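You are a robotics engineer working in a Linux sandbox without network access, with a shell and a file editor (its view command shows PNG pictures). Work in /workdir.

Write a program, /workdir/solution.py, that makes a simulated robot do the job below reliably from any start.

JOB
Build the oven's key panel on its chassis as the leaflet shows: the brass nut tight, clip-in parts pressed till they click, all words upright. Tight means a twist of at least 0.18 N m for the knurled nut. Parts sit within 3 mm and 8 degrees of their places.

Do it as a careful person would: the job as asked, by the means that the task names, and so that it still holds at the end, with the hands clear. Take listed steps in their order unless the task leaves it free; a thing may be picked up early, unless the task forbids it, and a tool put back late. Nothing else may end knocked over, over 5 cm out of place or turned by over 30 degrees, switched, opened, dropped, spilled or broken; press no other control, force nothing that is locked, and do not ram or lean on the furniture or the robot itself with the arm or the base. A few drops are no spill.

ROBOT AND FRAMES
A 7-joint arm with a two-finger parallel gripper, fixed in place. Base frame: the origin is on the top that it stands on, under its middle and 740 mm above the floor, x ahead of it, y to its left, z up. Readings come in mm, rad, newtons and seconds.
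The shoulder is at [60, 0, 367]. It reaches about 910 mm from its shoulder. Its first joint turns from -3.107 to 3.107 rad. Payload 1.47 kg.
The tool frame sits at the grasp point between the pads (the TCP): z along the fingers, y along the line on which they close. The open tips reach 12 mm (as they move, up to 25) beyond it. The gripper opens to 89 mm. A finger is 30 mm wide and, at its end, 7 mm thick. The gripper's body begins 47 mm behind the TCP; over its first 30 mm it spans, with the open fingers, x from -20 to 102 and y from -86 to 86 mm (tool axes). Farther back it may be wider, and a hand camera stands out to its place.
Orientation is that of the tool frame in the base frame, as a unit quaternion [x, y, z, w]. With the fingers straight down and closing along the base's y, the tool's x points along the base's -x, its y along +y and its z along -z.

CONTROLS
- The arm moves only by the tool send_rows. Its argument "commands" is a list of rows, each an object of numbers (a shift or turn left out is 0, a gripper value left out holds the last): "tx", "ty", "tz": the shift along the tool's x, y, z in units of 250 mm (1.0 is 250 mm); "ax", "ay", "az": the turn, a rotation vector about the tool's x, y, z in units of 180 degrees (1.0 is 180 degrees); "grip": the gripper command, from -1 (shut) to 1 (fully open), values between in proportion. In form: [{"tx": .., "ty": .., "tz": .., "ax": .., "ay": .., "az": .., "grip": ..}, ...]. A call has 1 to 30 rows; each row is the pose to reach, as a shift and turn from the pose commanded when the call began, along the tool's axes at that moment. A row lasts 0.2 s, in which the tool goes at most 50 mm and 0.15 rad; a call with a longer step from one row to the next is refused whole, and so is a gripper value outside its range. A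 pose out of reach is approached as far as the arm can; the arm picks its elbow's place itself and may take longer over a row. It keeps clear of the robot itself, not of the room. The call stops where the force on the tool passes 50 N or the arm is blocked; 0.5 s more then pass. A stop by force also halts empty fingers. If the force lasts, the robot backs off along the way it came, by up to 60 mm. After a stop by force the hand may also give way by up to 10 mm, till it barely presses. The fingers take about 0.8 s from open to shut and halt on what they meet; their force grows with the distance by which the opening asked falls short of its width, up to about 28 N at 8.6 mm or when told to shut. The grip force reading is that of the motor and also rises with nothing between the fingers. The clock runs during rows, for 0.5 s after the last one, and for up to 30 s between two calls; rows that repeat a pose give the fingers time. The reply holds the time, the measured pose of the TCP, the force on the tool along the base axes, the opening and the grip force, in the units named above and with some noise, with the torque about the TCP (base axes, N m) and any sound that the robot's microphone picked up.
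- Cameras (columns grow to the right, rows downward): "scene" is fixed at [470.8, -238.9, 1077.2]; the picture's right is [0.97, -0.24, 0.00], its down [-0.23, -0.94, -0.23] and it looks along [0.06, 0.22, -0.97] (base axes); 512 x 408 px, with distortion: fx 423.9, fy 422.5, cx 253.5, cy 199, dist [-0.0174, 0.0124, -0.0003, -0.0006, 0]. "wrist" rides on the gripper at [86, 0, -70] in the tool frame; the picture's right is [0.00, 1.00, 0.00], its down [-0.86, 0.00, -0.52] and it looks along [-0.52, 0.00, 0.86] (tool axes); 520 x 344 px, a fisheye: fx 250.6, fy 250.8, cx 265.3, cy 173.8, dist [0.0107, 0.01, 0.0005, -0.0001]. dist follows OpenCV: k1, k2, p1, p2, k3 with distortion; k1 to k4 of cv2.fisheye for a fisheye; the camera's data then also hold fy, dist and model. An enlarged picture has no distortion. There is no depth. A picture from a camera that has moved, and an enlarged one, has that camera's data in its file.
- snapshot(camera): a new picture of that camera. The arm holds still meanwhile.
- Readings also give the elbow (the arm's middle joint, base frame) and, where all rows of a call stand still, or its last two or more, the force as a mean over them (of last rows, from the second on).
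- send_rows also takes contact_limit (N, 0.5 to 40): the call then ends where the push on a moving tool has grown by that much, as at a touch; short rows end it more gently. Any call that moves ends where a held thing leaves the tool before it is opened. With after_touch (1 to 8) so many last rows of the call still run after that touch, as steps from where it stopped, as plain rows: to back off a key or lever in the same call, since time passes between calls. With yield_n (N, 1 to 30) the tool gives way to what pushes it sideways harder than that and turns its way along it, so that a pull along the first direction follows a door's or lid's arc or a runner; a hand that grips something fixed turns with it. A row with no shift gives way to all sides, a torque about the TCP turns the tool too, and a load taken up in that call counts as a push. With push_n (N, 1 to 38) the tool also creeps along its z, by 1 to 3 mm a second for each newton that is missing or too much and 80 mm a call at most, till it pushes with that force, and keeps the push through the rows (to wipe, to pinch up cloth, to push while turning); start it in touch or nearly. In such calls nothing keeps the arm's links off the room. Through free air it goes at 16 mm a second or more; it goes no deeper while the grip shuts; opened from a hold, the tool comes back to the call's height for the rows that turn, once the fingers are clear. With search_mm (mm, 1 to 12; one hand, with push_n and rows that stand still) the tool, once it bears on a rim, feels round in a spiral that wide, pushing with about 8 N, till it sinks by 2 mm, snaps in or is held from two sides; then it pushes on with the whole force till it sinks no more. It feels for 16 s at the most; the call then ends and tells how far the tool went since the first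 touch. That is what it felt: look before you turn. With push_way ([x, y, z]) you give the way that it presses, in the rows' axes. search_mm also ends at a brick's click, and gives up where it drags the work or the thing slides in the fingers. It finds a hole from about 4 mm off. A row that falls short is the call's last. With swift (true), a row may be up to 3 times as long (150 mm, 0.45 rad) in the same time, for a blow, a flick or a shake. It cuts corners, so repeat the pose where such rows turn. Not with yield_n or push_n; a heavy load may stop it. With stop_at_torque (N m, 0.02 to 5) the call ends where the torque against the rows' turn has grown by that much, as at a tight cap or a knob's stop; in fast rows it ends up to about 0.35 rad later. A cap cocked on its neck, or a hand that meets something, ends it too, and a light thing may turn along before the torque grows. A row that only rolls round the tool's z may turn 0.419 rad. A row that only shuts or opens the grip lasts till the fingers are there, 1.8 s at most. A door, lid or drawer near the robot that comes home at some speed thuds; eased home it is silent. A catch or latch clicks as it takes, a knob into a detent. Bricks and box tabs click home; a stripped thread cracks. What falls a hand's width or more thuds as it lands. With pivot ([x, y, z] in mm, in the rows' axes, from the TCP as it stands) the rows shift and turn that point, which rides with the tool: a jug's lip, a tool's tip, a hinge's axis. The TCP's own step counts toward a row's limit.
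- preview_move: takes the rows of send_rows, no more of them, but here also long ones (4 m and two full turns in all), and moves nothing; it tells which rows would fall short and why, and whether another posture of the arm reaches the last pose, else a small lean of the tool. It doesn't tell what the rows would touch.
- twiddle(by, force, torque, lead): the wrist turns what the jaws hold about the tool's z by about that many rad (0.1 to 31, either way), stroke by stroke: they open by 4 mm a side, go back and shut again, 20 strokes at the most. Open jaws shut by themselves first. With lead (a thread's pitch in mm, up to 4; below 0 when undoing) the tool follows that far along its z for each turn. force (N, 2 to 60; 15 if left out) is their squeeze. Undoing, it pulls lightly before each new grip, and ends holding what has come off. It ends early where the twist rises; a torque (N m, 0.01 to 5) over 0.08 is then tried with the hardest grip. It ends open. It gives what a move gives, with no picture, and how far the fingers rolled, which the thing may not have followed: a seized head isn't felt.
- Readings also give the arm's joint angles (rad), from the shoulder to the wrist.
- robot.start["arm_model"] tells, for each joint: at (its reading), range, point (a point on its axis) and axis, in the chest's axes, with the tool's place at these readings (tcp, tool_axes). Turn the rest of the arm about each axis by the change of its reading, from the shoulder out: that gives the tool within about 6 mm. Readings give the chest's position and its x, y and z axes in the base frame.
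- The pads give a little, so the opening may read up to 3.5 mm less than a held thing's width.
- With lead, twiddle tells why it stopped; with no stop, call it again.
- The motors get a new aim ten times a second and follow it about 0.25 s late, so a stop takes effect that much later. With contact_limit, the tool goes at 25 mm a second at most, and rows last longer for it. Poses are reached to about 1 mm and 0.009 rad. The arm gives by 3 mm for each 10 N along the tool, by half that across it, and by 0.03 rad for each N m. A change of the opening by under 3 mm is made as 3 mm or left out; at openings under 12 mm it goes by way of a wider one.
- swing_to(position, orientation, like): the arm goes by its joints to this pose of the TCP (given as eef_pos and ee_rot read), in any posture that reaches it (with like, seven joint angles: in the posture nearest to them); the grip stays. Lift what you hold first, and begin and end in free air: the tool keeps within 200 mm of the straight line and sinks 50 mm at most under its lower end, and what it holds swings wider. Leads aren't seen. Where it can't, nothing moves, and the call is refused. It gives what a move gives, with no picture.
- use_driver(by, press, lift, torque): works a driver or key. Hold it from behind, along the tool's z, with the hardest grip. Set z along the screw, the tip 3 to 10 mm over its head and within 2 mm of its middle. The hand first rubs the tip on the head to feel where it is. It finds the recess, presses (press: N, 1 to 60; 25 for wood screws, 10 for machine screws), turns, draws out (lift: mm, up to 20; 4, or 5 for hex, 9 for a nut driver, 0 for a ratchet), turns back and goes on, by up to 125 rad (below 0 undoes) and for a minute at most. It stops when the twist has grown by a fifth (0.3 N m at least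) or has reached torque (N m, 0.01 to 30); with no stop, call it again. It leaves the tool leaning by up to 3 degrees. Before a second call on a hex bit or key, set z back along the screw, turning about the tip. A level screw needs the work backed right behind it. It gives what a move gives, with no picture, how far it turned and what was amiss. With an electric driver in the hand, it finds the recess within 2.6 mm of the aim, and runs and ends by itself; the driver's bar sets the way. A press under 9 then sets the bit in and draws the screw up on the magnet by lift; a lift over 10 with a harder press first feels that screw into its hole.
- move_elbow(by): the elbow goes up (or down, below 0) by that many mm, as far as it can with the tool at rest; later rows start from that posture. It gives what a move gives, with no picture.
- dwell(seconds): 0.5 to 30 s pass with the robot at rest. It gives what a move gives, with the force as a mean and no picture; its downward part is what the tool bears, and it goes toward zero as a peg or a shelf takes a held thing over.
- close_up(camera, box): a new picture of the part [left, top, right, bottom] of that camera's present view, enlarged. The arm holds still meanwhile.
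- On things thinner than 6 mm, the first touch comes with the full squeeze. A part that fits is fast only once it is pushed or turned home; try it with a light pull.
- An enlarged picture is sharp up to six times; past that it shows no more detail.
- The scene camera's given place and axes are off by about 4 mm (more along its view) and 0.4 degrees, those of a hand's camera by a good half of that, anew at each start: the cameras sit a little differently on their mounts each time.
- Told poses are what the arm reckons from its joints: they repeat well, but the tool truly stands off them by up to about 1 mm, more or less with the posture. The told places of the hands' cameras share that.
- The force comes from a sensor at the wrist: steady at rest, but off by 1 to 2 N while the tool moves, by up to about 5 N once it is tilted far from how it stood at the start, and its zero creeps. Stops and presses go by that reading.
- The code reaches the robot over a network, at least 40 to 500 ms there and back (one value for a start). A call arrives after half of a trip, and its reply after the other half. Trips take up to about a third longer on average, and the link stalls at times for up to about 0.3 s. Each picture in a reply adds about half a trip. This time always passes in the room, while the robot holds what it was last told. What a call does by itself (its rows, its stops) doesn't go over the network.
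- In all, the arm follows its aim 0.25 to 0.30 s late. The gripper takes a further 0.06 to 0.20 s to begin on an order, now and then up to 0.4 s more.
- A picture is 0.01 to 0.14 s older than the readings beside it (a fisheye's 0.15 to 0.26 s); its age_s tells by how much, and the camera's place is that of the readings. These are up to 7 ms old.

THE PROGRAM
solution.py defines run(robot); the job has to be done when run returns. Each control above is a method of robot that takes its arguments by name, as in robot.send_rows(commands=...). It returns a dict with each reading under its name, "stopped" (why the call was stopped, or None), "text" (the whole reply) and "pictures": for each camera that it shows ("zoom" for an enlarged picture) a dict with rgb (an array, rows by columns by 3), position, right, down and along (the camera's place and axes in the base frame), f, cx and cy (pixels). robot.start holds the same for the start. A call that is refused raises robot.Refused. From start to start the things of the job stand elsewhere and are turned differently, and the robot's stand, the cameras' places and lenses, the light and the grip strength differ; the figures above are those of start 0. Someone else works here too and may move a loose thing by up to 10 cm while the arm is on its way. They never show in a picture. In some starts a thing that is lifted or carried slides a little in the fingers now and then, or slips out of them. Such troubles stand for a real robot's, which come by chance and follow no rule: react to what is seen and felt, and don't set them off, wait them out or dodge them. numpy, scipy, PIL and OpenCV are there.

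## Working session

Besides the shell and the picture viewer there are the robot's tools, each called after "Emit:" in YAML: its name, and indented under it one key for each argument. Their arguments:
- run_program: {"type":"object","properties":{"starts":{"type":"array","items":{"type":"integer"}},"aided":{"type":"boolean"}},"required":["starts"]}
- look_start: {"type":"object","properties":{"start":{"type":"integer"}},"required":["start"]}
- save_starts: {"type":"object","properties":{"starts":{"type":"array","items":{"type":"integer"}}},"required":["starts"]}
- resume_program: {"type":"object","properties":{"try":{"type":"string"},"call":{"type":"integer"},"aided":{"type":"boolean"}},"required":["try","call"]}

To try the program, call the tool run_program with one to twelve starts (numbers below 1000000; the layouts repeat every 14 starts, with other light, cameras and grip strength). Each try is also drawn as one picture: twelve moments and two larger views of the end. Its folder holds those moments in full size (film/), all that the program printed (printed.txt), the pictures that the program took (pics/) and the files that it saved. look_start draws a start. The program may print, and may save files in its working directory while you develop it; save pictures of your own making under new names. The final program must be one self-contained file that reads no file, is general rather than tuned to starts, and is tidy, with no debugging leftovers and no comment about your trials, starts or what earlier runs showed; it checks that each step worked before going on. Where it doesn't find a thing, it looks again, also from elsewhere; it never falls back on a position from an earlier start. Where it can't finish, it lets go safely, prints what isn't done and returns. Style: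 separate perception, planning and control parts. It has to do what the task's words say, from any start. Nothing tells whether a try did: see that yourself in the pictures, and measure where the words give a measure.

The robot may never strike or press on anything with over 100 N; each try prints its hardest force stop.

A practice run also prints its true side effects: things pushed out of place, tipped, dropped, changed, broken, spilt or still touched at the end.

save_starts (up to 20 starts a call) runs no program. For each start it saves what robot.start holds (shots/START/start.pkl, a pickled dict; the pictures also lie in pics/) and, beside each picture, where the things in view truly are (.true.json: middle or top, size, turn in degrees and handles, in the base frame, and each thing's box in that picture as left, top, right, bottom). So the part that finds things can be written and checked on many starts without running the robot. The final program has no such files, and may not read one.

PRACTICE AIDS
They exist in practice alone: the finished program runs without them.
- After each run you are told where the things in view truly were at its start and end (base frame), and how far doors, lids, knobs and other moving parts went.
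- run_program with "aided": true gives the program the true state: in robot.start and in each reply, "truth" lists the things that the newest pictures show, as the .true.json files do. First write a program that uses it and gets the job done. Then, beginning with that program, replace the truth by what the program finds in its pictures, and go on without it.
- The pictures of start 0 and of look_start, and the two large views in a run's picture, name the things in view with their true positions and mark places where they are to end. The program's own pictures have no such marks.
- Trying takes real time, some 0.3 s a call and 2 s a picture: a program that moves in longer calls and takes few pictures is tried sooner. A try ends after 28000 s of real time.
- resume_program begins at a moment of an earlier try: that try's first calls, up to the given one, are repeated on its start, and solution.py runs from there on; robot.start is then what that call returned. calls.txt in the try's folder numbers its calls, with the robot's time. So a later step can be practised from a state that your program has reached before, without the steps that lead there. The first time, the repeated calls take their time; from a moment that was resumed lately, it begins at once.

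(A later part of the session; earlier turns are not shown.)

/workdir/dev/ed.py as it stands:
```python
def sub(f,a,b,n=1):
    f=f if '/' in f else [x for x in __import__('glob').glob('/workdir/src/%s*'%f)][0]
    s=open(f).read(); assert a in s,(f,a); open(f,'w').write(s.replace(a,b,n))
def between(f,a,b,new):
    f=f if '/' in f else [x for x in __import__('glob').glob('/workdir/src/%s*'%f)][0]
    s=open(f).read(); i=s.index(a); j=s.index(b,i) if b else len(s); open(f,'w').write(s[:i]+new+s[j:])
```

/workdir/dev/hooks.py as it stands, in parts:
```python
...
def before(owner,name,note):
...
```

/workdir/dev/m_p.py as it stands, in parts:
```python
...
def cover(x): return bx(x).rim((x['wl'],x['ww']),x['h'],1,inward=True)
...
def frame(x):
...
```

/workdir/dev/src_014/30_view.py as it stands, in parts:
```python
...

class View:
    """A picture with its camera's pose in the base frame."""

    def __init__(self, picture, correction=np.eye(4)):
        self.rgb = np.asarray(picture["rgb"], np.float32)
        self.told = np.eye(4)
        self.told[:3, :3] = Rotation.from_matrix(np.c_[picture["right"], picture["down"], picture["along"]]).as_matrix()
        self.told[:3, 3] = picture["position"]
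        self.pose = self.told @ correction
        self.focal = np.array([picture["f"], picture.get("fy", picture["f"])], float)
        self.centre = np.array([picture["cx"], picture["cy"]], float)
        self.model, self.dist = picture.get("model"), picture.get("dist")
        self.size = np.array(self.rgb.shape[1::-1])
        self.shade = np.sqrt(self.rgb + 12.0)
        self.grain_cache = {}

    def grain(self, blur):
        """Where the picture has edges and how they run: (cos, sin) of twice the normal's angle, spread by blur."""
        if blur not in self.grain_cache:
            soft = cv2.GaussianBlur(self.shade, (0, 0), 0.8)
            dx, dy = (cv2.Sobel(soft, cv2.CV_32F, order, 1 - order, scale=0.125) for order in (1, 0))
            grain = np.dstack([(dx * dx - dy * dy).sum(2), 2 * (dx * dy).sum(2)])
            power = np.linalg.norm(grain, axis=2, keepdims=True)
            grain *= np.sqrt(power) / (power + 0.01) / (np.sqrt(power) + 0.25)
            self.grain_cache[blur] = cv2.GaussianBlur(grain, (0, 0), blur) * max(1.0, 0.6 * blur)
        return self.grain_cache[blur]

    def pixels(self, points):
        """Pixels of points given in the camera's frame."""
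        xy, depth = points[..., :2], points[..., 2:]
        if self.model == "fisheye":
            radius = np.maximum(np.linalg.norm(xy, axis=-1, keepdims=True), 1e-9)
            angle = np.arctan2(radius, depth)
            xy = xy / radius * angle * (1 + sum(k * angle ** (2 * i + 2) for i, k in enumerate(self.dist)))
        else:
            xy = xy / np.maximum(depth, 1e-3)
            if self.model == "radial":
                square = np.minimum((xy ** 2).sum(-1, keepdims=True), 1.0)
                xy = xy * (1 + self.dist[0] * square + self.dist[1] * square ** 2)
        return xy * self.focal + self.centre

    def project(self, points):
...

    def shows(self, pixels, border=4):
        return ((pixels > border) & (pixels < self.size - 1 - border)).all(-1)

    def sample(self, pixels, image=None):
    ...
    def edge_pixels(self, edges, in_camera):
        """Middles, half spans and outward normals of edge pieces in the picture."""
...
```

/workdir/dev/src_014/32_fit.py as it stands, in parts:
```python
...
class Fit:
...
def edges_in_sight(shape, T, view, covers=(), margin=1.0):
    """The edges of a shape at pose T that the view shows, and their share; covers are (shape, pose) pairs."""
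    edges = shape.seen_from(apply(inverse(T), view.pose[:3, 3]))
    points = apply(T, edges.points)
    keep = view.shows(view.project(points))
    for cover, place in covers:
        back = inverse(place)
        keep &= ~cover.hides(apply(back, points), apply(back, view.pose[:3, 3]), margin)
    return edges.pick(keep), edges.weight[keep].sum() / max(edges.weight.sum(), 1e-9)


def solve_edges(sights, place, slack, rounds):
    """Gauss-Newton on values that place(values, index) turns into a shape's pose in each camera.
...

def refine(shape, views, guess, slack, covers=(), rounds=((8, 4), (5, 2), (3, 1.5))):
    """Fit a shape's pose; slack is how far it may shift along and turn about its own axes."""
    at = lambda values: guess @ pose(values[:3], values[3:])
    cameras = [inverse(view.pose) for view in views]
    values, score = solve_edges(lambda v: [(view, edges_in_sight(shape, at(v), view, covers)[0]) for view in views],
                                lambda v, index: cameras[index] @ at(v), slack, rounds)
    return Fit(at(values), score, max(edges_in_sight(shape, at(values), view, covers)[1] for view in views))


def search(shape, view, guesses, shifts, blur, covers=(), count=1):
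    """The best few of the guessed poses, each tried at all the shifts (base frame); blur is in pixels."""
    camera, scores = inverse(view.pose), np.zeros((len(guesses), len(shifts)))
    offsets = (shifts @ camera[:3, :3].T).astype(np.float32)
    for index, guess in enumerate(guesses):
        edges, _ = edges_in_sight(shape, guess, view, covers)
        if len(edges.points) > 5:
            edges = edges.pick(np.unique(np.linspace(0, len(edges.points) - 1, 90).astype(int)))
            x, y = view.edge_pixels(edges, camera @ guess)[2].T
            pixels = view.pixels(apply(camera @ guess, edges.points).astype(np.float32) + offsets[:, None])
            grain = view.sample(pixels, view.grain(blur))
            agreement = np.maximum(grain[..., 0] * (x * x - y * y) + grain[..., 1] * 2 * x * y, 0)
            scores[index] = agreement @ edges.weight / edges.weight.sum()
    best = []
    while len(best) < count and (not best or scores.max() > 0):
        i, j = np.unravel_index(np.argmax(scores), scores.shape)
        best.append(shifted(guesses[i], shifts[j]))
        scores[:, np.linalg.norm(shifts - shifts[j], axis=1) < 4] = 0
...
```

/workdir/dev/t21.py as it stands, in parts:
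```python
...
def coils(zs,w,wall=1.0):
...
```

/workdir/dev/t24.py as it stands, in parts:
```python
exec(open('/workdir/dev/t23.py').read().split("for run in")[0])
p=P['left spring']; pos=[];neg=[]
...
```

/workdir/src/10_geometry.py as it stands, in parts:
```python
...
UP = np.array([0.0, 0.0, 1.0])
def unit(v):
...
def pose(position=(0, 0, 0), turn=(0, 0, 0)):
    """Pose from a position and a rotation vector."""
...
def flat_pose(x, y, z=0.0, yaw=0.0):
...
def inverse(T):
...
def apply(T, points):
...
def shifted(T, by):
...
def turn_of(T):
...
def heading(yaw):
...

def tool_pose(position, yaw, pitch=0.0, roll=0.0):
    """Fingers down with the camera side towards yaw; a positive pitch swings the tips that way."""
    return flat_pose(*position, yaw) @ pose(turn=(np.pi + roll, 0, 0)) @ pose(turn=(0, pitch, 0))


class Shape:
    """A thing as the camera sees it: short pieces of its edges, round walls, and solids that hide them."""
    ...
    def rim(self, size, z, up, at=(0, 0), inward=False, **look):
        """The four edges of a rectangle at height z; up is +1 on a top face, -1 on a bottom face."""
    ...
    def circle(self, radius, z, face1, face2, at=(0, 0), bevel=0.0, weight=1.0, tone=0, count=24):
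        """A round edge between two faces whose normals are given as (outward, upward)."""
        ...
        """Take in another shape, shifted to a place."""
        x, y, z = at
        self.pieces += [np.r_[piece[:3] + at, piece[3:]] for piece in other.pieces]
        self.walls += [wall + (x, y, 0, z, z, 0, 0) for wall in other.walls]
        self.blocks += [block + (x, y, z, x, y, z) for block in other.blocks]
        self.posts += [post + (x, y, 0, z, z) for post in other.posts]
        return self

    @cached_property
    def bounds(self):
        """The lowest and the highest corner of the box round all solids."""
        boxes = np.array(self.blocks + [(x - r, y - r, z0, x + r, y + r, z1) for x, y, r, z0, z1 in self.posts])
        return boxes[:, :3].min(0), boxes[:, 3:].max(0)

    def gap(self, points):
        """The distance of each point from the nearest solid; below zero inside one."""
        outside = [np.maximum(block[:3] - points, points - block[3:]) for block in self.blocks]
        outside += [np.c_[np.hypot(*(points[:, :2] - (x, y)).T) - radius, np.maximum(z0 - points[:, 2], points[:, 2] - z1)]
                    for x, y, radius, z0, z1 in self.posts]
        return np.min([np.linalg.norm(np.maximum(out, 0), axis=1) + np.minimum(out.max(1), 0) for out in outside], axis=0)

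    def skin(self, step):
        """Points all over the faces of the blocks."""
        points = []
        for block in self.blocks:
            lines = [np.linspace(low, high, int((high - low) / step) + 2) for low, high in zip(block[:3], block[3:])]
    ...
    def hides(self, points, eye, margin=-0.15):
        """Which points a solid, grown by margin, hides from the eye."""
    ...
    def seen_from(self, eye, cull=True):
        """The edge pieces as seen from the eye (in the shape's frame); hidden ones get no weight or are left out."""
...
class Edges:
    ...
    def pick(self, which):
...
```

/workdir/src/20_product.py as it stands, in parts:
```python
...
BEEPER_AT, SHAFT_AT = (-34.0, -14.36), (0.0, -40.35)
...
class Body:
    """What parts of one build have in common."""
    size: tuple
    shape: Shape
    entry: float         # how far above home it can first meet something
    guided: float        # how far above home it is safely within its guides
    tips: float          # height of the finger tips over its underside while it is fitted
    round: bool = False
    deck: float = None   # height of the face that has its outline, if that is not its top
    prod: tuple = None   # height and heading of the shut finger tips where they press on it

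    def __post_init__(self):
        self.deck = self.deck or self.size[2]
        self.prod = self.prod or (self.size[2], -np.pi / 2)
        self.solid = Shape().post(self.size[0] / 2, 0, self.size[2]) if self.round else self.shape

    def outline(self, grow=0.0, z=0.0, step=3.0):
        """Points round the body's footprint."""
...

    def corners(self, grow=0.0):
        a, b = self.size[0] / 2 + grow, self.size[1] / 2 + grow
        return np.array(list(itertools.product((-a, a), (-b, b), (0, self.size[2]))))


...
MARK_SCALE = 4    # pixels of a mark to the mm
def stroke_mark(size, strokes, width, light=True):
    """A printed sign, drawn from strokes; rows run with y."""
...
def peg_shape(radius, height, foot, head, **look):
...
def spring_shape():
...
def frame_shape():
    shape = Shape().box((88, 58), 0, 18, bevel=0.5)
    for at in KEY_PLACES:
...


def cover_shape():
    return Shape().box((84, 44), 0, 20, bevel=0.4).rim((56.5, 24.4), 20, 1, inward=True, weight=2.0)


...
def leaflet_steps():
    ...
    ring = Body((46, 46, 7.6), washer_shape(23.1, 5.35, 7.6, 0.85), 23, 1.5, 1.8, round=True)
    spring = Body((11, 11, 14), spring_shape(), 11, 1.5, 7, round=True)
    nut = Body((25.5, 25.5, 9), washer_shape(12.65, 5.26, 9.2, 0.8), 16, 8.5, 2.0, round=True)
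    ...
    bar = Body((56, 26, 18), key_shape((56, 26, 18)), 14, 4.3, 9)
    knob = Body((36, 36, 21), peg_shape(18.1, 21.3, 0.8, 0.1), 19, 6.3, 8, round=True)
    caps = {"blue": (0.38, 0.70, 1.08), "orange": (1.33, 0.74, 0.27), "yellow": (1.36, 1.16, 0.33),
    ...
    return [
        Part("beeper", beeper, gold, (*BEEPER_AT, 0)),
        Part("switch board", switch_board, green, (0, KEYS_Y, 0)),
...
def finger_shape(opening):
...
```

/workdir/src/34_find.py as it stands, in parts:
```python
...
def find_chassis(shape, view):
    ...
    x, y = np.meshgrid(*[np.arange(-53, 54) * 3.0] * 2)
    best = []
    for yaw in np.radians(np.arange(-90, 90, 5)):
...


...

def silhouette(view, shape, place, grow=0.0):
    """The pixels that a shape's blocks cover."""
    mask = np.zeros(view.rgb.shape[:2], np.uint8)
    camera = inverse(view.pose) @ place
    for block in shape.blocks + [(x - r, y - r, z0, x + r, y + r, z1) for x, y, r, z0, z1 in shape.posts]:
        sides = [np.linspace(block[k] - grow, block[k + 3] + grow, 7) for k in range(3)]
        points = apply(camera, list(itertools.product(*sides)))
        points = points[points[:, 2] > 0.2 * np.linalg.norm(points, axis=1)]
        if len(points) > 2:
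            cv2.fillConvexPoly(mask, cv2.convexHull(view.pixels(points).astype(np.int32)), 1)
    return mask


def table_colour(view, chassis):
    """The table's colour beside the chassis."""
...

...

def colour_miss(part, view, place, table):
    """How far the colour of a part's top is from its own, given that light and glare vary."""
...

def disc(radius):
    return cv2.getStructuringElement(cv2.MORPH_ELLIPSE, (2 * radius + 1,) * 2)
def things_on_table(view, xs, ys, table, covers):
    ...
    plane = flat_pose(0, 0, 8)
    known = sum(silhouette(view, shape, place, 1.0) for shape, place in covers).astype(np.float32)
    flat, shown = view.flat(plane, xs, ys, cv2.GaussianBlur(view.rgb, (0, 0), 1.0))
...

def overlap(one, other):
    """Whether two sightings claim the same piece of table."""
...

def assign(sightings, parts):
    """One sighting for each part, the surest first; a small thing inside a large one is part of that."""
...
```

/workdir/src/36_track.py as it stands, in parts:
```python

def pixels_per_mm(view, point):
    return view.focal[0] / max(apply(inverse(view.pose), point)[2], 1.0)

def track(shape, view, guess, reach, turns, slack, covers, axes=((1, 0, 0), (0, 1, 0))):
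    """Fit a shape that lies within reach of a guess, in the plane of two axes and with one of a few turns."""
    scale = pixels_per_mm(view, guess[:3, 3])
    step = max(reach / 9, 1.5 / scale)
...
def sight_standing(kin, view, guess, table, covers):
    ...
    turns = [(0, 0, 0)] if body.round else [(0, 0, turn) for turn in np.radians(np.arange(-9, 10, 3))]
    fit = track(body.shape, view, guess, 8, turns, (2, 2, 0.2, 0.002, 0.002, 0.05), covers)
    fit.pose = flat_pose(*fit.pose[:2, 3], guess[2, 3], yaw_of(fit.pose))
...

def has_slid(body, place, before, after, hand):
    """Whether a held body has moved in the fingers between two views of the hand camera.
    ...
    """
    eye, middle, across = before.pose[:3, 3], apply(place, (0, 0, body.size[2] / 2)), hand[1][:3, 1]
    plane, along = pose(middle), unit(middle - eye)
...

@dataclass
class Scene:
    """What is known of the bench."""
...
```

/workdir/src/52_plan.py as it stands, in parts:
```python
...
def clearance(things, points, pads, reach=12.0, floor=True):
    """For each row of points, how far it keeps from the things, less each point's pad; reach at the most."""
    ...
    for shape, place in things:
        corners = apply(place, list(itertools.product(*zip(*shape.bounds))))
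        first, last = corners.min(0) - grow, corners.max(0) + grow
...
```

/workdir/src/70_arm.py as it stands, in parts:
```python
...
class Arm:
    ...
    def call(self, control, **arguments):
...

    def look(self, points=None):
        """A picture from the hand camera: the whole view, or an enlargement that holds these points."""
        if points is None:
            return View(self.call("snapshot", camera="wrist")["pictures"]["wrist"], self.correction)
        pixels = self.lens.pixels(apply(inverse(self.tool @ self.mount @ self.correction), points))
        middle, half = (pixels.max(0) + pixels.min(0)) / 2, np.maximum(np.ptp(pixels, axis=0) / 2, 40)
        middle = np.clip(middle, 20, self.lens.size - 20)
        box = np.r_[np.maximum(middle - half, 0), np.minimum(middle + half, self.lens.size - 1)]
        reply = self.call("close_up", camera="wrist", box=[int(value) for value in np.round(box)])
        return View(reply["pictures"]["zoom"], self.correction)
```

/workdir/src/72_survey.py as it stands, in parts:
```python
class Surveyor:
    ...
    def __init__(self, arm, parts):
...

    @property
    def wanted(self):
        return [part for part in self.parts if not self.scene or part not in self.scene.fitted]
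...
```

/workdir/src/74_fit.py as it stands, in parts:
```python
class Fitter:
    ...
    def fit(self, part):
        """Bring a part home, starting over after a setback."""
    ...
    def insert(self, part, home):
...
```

```bash
cd /workdir && cp -r src dev/src_018 && cat > /tmp/e.py <<'EOF'
import sys; sys.path.insert(0,'/workdir/dev')
from ed import *
# ---------- geometry
sub('10','''def tool_pose(''','''def turn_between(a, b):
    """The least turn that takes one direction to another."""
    axis = np.cross(a, b)
    return pose(turn=unit(axis if np.linalg.norm(axis) > 1e-9 else (1, 0, 0)) * np.arctan2(np.linalg.norm(axis), np.dot(a, b)))


def angle_between(A, B):
    return np.linalg.norm(turn_of(inverse(A) @ B))


def box_corners(low, high):
    return np.array(list(itertools.product(*zip(low, high))))


def tool_pose(''')
between('10','    @cached_property\n    def bounds','    def gap(','''    @cached_property
    def boxes(self):
        """The lowest and the highest corner of the box round each solid."""
        return np.reshape(self.blocks + [(x - r, y - r, z0, x + r, y + r, z1) for x, y, r, z0, z1 in self.posts], (-1, 2, 3))

    @cached_property
    def bounds(self):
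        return self.boxes[:, 0].min(0), self.boxes[:, 1].max(0)

''')
# ---------- product
sub('20','''    prod: tuple = None   # height and heading of the shut finger tips where they press on it
''','''    prod: tuple = None   # height and heading of the shut finger tips where they press on it
    coiled: bool = False
''')
sub('20','''        self.solid = Shape()''','''        self.centre = UP * self.size[2] / 2
        self.solid = Shape()''')
sub('20','''        return np.array(list(itertools.product((-a, a), (-b, b), (0, self.size[2]))))
''','''        return box_corners((-a, -b, 0), (a, b, self.size[2]))

    def rolled(self, turn):
        """A turn about the body's centre."""
        return pose(self.centre, turn) @ pose(-self.centre)
''')
sub('20','spring_shape(), 11, 1.5, 7, round=True)','spring_shape(), 11, 1.5, 7, round=True, coiled=True)')
sub('20','''    colon = ''','''    hole = stroke_mark((8, 8), [[(0, -0.05), (0, 0.05)]], 2.8, light=False)
    colon = ''')
sub('20','(*BEEPER_AT, 0)),','(*BEEPER_AT, 0), hole),')
sub('20','shape = Shape().box((88, 58), 0, 18, bevel=0.5)','shape = Shape().box((88, 58), 0, 18, bevel=0.5).rim((82, 52), 0, -1, inward=True)')
sub('20','''    return Shape().box((84, 44), 0, 20, bevel=0.4).rim(''','''    shape = Shape().box((84, 44), 0, 20, bevel=0.4).rim((78, 38), 0, -1, inward=True)
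    return shape.rim(''')
sub('20','peg_shape(18.1, 21.3, 0.8, 0.1),','peg_shape(18.1, 21.3, 0.8, 0.1).circle(15, 0, (0, -1), (-1, 0), weight=2),')
# ---------- find
between('34','def silhouette','def table_colour','''def silhouette(view, shape, place, grow=0.0):
    """The pixels that a shape's solids cover."""
    mask = np.zeros(view.rgb.shape[:2], np.uint8)
    camera = inverse(view.pose) @ place
    for low, high in shape.boxes:
        points = apply(camera, list(itertools.product(*np.linspace(low - grow, high + grow, 7).T)))
        points = points[points[:, 2] > 0.2 * np.linalg.norm(points, axis=1)]
        if len(points) > 2:
            cv2.fillConvexPoly(mask, cv2.convexHull(view.pixels(points).astype(np.int32)), 1)
    return mask


''')
between('34','def colour_miss','def disc','''def colour_misses(part, colours, table, steps):
    """How far colours are from a part's own, given that light and glare vary."""
    seen, best = colours / table, np.inf
    glare = np.linspace(0, 2, steps).reshape((-1,) + (1,) * seen.ndim)
    for gain in np.geomspace(0.35, 2.6, steps):
        miss = np.minimum(np.hypot(gain * np.array(part.colour), glare), 250 / table) - seen
        miss = 2.5 * np.linalg.norm(miss, axis=-1) / (seen.mean(-1) + 0.5) + 0.18 * glare[..., 0]
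        best = np.minimum(best, miss.min(0) + 0.25 * np.log(gain) ** 2)
    return best


def surface_miss(part, view, place, table):
    """How unlike the part the picture is where it is posed: in colour, and for a spring in the glint of its coils."""
    pixels = view.project(apply(place, part.body.outline(-1.9, part.body.deck - 0.5, 1.5)))
    pixels = pixels[view.shows(pixels)]
    if len(pixels) < 6:
        return 0.5
    miss = 0.6 * max(float(colour_misses(part, np.median(view.sample(pixels), axis=0), table, 32)) - 0.12, 0)
    if part.body.coiled:
        scale, grey = view.pixels_per_mm(place[:3, 3]), view.shade.mean(2)
        detail = cv2.GaussianBlur(grey, (0, 0), max(0.25 * scale, 0.7)) - cv2.GaussianBlur(grey, (0, 0), 0.8 * scale)
        inside = np.concatenate([part.body.outline(grow, z) for grow in (-3.5, -2, -0.7) for z in (4.5, 9, 13)])
        miss += 0.3 * (0.7 - min(np.percentile(np.abs(view.sample(view.project(apply(place, inside)), detail)), 30) / 0.12, 1))
    return miss


def mark_match(part, view, place):
    """How well a part's print matches the picture as it is posed, and turned by half a turn."""
    rows, columns = part.mark.shape
    xs, ys = ((np.arange(count + 8) - (count + 7) / 2) / MARK_SCALE for count in (columns, rows))
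    flat = view.flat(place @ pose((0, 0, part.body.size[2])), xs, ys)[0].mean(2)
    flat -= cv2.GaussianBlur(flat, (0, 0), 3 * MARK_SCALE)
    mark = cv2.GaussianBlur(part.mark, (0, 0), 0.3 * MARK_SCALE)
    mark -= cv2.GaussianBlur(mark, (0, 0), 3 * MARK_SCALE)
    contrast = flat[6:-6, 6:-6].std()
    return [cv2.matchTemplate(np.ascontiguousarray(image), mark, cv2.TM_CCOEFF_NORMED).max() * contrast / np.hypot(contrast, 2.0)
            for image in (flat, flat[::-1, ::-1])]


@dataclass
class Sighting:
    part: Part
    pose: np.ndarray
    quality: float    # about 0.7 for a good sight of the right part, under 0.35 for a wrong one
    legible: bool     # its print, if it has one, was read

    @property
    def sure(self):
        return self.legible and self.quality > 0.45


def judge(part, view, fit, table):
    """Whether a fitted shape is this part, with its pose turned the way its print reads."""
    quality = fit.score * min(1.0, fit.seen / 0.8) - surface_miss(part, view, fit.pose, table)
    if part.mark is None:
        return Sighting(part, fit.pose, quality, True)
    upright, turned = mark_match(part, view, fit.pose)
    legible = max(upright, turned) > 0.58 and (abs(upright - turned) > 0.15 or not part.worded)
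    place = fit.pose @ flat_pose(0, 0, 0, np.pi) if legible and part.worded and turned > upright else fit.pose
    return Sighting(part, place, quality + 0.3 * (min(max(upright, turned), 0.7) - 0.6), legible)


''')
between('34','def overlap','def assign','''def overlap(body, place, other, its_place):
    """Whether two standing bodies claim the same piece of table."""
    def reaches_into(a, A, b, B):
        local = apply(inverse(B) @ A, np.r_[a.outline(-3.0), [(0, 0, 0)]])[:, :2]
        half = np.array(b.size[:2]) / 2
        return (np.linalg.norm(local, axis=1) < half[0] if b.round else (np.abs(local) < half).all(1)).any()
    return reaches_into(body, place, other, its_place) or reaches_into(other, its_place, body, place)


''')
between('34','def assign',None,'''def assign(sightings):
    """One sighting for each part, the surest first; a small thing inside a large one is part of that."""
    rank = lambda sighting: sighting.quality + 0.1 * np.log(sighting.part.body.size[0] / 20) + 0.1 * sighting.legible
    chosen = {}
    for new in sorted(sightings, key=rank, reverse=True):
        if new.part not in chosen and not any(overlap(new.part.body, new.pose, old.part.body, old.pose) for old in chosen.values()):
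            chosen[new.part] = new
    return chosen
''')
between('36','def pixels_per_mm','def track','')
sub('36','scale = pixels_per_mm(view, guess[:3, 3])','scale = view.pixels_per_mm(guess[:3, 3])')
sub('36','track(body.shape, view, guess, 8,','track(body.shape, view, guess, 10,')
sub('30','''    def shows(''','''    def pixels_per_mm(self, point):
        return self.focal[0] / max(apply(inverse(self.pose), point)[2], 1.0)

    def shows(''')
s=open('/workdir/src/36_track.py').read(); i=s.index('@dataclass\nclass Scene')
open('/workdir/src/36_track.py','w').write(s[:i].rstrip('\n')+'\n'); open('/workdir/src/39_scene.py','w').write('\n\n'+s[i:])
sub('52','corners = apply(place, list(itertools.product(*zip(*shape.bounds))))','corners = apply(place, box_corners(*shape.bounds))')
EOF
python3 /tmp/e.py
cat > src/38_fallen.py <<'EOF'


def outlooks(body):
    """Directions, in a body's frame, from which it looks different."""
    for polar in np.radians(np.arange(7.5, 180, 15)):
        count = 1 if body.round else int(np.ceil(12 * np.sin(polar)))
        for azimuth in np.arange(count) * np.pi / count:
            yield heading(azimuth) * np.sin(polar) + UP * np.cos(polar)


def glimpses(part, view, point, reach, table, spots=8, each=6):
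    """Poses in which a part that lies any way round near a point may show in one view; their depth is left open."""
    body, eye = part.body, view.pose[:3, 3]
    distance, step, bins = np.linalg.norm(point - eye), max(body.size) / 24, 12
    plane = shifted(turn_between(UP, unit(eye - point)), point)
    line = np.arange(-int(reach / step) - 22, int(reach / step) + 23) * step
    scale = step * view.pixels_per_mm(point)
    flat, shown = view.flat(plane, line, line, cv2.GaussianBlur(view.rgb, (0, 0), 0.4 * scale))
    grain = grain_of(np.sqrt(flat + 12.0), 0.8) * shown[..., None]
    agreement = [np.maximum(grain @ np.float32([np.cos(twice), np.sin(twice)]), 0) for twice in np.arange(bins) * 2 * np.pi / bins]
    size = (len(line) - 44) // 3 * 3
    colour = cv2.GaussianBlur(np.clip(colour_misses(part, flat, table, 10), 0.2, 0.7), (0, 0), 0.2 * body.size[1] / step)
    turns, maps = [], []
    for outlook in outlooks(body):
        edges = body.shape.seen_from(body.centre + distance * outlook)
        edges = edges.pick(np.unique(np.linspace(0, len(edges.points) - 1, 48).astype(int)))
        for spin in np.radians(np.arange(0, 360, 10)):
            turn = pose(turn=(0, 0, spin)) @ turn_between(outlook, UP)
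            points, spans = apply(turn, edges.points - body.centre), apply(turn, edges.span)
            cells = np.round(points[:, :2] * distance / (distance - points[:, 2:]) / step).astype(int) + 22
            normals = np.round(np.arctan2(spans[:, 0], -spans[:, 1]) / np.pi * bins).astype(int) % bins
            score = sum(weight * agreement[normal][row:row + size, column:column + size]
                        for (column, row), normal, weight in zip(cells, normals, np.float32(edges.weight / edges.weight.sum())))
            turns.append(turn)
            maps.append(cv2.dilate(score, np.ones((3, 3)))[1::3, 1::3].copy())
    maps = np.array(maps)
    best = maps.max(0) - 0.6 * colour[23:22 + size:3, 23:22 + size:3]
    rotations = Rotation.from_matrix(np.array(turns)[:, :3, :3]).as_quat()
    for _ in range(spots):
        row, column = np.unravel_index(np.argmax(best), best.shape)
        best[max(row - 2, 0):row + 3, max(column - 2, 0):column + 3] = -np.inf
        centre = apply(plane, (line[23 + 3 * column], line[23 + 3 * row], 0))
        facing = shifted(turn_between(plane[:3, 2], unit(eye - centre)) @ pose(turn=turn_of(plane)), centre)
        scores = maps[:, row, column].copy()
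        for _ in range(each):
            index = np.argmax(scores)
            scores[np.abs(rotations @ rotations[index]) > np.cos(0.2)] = 0
            yield facing @ turns[index] @ pose(-body.centre)


def at_depth(body, place, views, eye):
    """Slide a pose along the ray from an eye to where all the views bear it out best; also says how well."""
    centre = apply(place, body.centre)
    ray = (centre - eye) / (centre - eye)[2]
    shifts = (np.arange(3, 70, 0.05 * max(body.size)) - centre[2])[:, None] * ray
    scores = sum(agreements(body.shape, view, place, shifts, max(round(0.05 * max(body.size) * view.pixels_per_mm(centre)), 1))
                 for view in views)
    return scores.max() / len(views), shifted(place, shifts[np.argmax(scores)])


def weigh(part, views, fit, scene, covers):
    """A sighting from a fit to several views: edges, colour and print count for it, a clash with other things against it."""
    body, place = part.body, fit.pose
    inner = apply(place, np.r_[body.outline(-1.0, body.deck - 1), body.outline(-0.25 * body.size[1], body.size[2] / 3)])
    clash = np.mean(clearance(scene.things(part), inner[:, None], 0.0, floor=False) < -0.8) + np.mean(inner[:, 2] < -0.8)
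    quality = fit.score * min(1.0, fit.seen / 0.7) - np.median([surface_miss(part, view, place, scene.table) for view in views])
    quality += 0.03 * place[2, 2] - 1.5 * clash
    if part.mark is None:
        return Sighting(part, place, quality, True)
    top, matches = apply(place, [2 * body.centre]), []
    for view in views:
        eye = view.pose[:3, 3]
        hidden = any(shape.hides(apply(inverse(T), top), apply(inverse(T), eye), 0.5)[0] for shape, T in covers)
        if unit(eye - top[0]) @ place[:3, 2] > 0.3 and not hidden:
            upright, turned = mark_match(part, view, place)
            matches.append(upright - max(turned - upright, 0) if part.worded else upright)
    best = max(matches, default=0.45)
    return Sighting(part, place, quality + 0.5 * (min(best, 0.8) - 0.5), best > 0.58)


def find_fallen(part, views, hands, point, reach, scene):
    """The likeliest pose of a part that lies any way round near a point; hands are the covers that each view has of its own."""
    body, things = part.body, scene.things(part)
    slack = (3, 3, 3, 0.15, 0.15, 0.002 if body.round else 0.15)
    rough = [at_depth(body, place, views, view.pose[:3, 3]) for view in views for place in glimpses(part, view, point, reach, scene.table)]
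    rough = [(weigh(part, views, Fit(place, score, 1.0), scene, ()).quality, place) for score, place in rough]
    wide = max(5, round(0.1 * max(body.size) * views[0].pixels_per_mm(point)))

    def settle(place, rounds):
        near = [(shape, T) for shape, T in things if shape.gap(apply(inverse(T) @ place, [body.centre]))[0] < 70]
        return weigh(part, views, refine(body.shape, views, place, slack, near, rounds, hands), scene, near)

    quality = lambda sighting: sighting.quality
    found = [settle(place, ((wide, wide / 2), (4, 2), (3, 1.5))) for _, place in sorted(rough, key=lambda pair: -pair[0])[:24]]
    quarters = (0, 2) if body.round else (0, 1, 2, 3)
    for sighting in sorted(found, key=quality)[-2:]:
        for quarter, half in itertools.product(quarters, (0, 1) if part.worded else (0,)):
            found.append(settle(sighting.pose @ body.rolled((quarter * np.pi / 2, 0, 0)) @ body.rolled((0, 0, half * np.pi)),
                                ((6, 3), (4, 2), (3, 1.5))))
    return max(found, key=quality)
EOF
cat > /tmp/e.py <<'EOF'
import sys; sys.path.insert(0,'/workdir/dev')
from ed import *
between('30','    def grain(self','    def pixels(self','''    def grain(self, blur):
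        if blur not in self.grain_cache:
            self.grain_cache[blur] = grain_of(cv2.GaussianBlur(self.shade, (0, 0), 0.8), blur)
        return self.grain_cache[blur]

''')
sub('30','class View:','''def grain_of(image, blur):
    """Where an image has edges and how they run: (cos, sin) of twice the normal's angle, spread by blur."""
    dx, dy = (cv2.Sobel(image, cv2.CV_32F, order, 1 - order, scale=0.125) for order in (1, 0))
    grain = np.dstack([(dx * dx - dy * dy).sum(2), 2 * (dx * dy).sum(2)])
    power = np.linalg.norm(grain, axis=2, keepdims=True)
    grain *= np.sqrt(power) / (power + 0.01) / (np.sqrt(power) + 0.25)
    return cv2.GaussianBlur(grain, (0, 0), blur) * max(1.0, 0.6 * blur)


class View:''')
between('32','def refine','    best = []','''def refine(shape, views, guess, slack, covers=(), rounds=((8, 4), (5, 2), (3, 1.5))):
    """Fit a shape's pose; slack is how far it may shift along and turn about its own axes."""
    at = lambda values: guess @ pose(values[:3], values[3:])
    cameras = [inverse(view.pose) for view in views]
    values, score = solve_edges(lambda v: [(view, edges_in_sight(shape, at(v), view, covers)[0]) for view in views],
                                lambda v, index: cameras[index] @ at(v), slack, rounds)
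    return Fit(at(values), score, max(edges_in_sight(shape, at(values), view, covers)[1] for view in views))


def agreements(shape, view, guess, shifts, blur, covers=()):
    """How well a shape's edges lie along the picture's, for each shift of a guessed pose; blur is in pixels."""
    camera = inverse(view.pose)
    edges, _ = edges_in_sight(shape, guess, view, covers)
    if len(edges.points) < 6:
        return np.zeros(len(shifts))
    edges = edges.pick(np.unique(np.linspace(0, len(edges.points) - 1, 90).astype(int)))
    x, y = view.edge_pixels(edges, camera @ guess)[2].T
    pixels = view.pixels(np.float32(apply(camera @ guess, edges.points)) + np.float32(shifts @ camera[:3, :3].T)[:, None])
    grain = view.sample(pixels, view.grain(blur))
    return np.maximum(grain[..., 0] * (x * x - y * y) + grain[..., 1] * 2 * x * y, 0) @ edges.weight / edges.weight.sum()


def search(shape, view, guesses, shifts, blur, covers=(), count=1):
    """The best few of the guessed poses, each tried at all the shifts (base frame)."""
    scores = np.array([agreements(shape, view, guess, shifts, blur, covers) for guess in guesses])
''')
# the hand is a cover that belongs to the view
sub('30','def __init__(self, picture, correction=np.eye(4)):','def __init__(self, picture, correction=np.eye(4), hand=()):')
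sub('30','''    """A picture with its camera's pose in the base frame."""''','''    """A picture with its camera's pose in the base frame, and the fingers that are in it as (shape, pose) pairs."""''')
sub('30','        self.grain_cache = {}','        self.hand, self.grain_cache = list(hand), {}')
sub('32','    for cover, place in covers:','    for cover, place in [*covers, *view.hand]:')
sub('34','for shape, place in covers).astype','for shape, place in covers + view.hand).astype')
between('36','def has_slid','    eye, middle','''def has_slid(body, place, before, after):
    """Whether a held body has moved in the fingers between two views of the hand camera; its place is that in the first."""
    hand = before.hand[0]
''')
sub('38','''def find_fallen(part, views, hands, point, reach, scene):
    """The likeliest pose of a part that lies any way round near a point; hands are the covers that each view has of its own."""''','''def find_fallen(part, views, point, reach, scene):
    """The likeliest pose of a part that lies any way round near a point."""''')
sub('38','near, rounds, hands)','near, rounds)')
between('70','    @property\n    def hand','    @property\n    def force','')
between('70','    def look(self',None,'''    def look(self, points=None):
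        """A picture from the hand camera: the whole view, or an enlargement that holds these points."""
        if points is None:
            picture = self.call("snapshot", camera="wrist")["pictures"]["wrist"]
        else:
            pixels = self.lens.pixels(apply(inverse(self.tool @ self.mount @ self.correction), points))
            middle, half = (pixels.max(0) + pixels.min(0)) / 2, np.maximum(np.ptp(pixels, axis=0) / 2, 40)
            middle = np.clip(middle, 20, self.lens.size - 20)
            box = np.r_[np.maximum(middle - half, 0), np.minimum(middle + half, self.lens.size - 1)]
            picture = self.call("close_up", camera="wrist", box=[int(value) for value in np.round(box)])["pictures"]["zoom"]
        return View(picture, self.correction, [(finger_shape(self.opening), self.tool)])
''')
EOF
python3 /tmp/e.py; grep -n 'arm.hand\|self.hand\b' src/*.py
```

```text
src/30_view.py:29:        self.hand, self.grain_cache = list(hand), {}
src/72_survey.py:65:        covers = [(CHASSIS, self.scene.chassis)] + self.scene.fixtures + self.arm.hand
src/74_fit.py:59:        sighting = sight_standing(kin, view, guess, scene.table, scene.things(part) + self.arm.hand)
src/74_fit.py:110:            self.as_taken = (place, arm.look(apply(place, part.body.corners(8))), arm.hand[0])
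src/74_fit.py:148:        fit = refine(scene.assembly(), [view], scene.chassis, (0.7, 0.7, 0.1, 0.001, 0.001, 0.001), [(part.body.solid, held)] + arm.hand)
src/74_fit.py:243:        fit = refine(part.body.shape, [view], seat, (0.7, 0.7, 0.3, 0.005, 0.005, 0.01), scene.things(part) + self.arm.hand)
```

```bash
cd /workdir && ls src dev && wc -l src/*
```

```text
dev:
base.py
ch.pkl
e1.py
e10.py
e2.py
e3.py
e4.py
e5.py
e6.py
e7.py
e8.py
e9.py
ed.py
faces.pkl
hooks.py
lib.py
m_ch.py
m_p.py
rect.py
resume.py
scenes.pkl
src_014
src_018
t1.py
t10.py
t11.py
t12.py
t13.py
t14.py
t15.py
t16.py
t17.py
t18.py
t19.py
t2.py
t20.py
t21.py
t22.py
t23.py
t24.py
t3.py
t4.py
t5.py
t6.py
t7.py
t8.py
t9.py

src:
00_head.py
10_geometry.py
20_product.py
30_view.py
32_fit.py
34_find.py
36_track.py
38_fallen.py
39_scene.py
50_kinematics.py
52_plan.py
70_arm.py
72_survey.py
74_fit.py
   16 src/00_head.py
  251 src/10_geometry.py
  261 src/20_product.py
  102 src/30_view.py
  106 src/32_fit.py
  196 src/34_find.py
   41 src/36_track.py
  100 src/38_fallen.py
   30 src/39_scene.py
   66 src/50_kinematics.py
  214 src/52_plan.py
  131 src/70_arm.py
   91 src/72_survey.py
  265 src/74_fit.py
 1870 total
```

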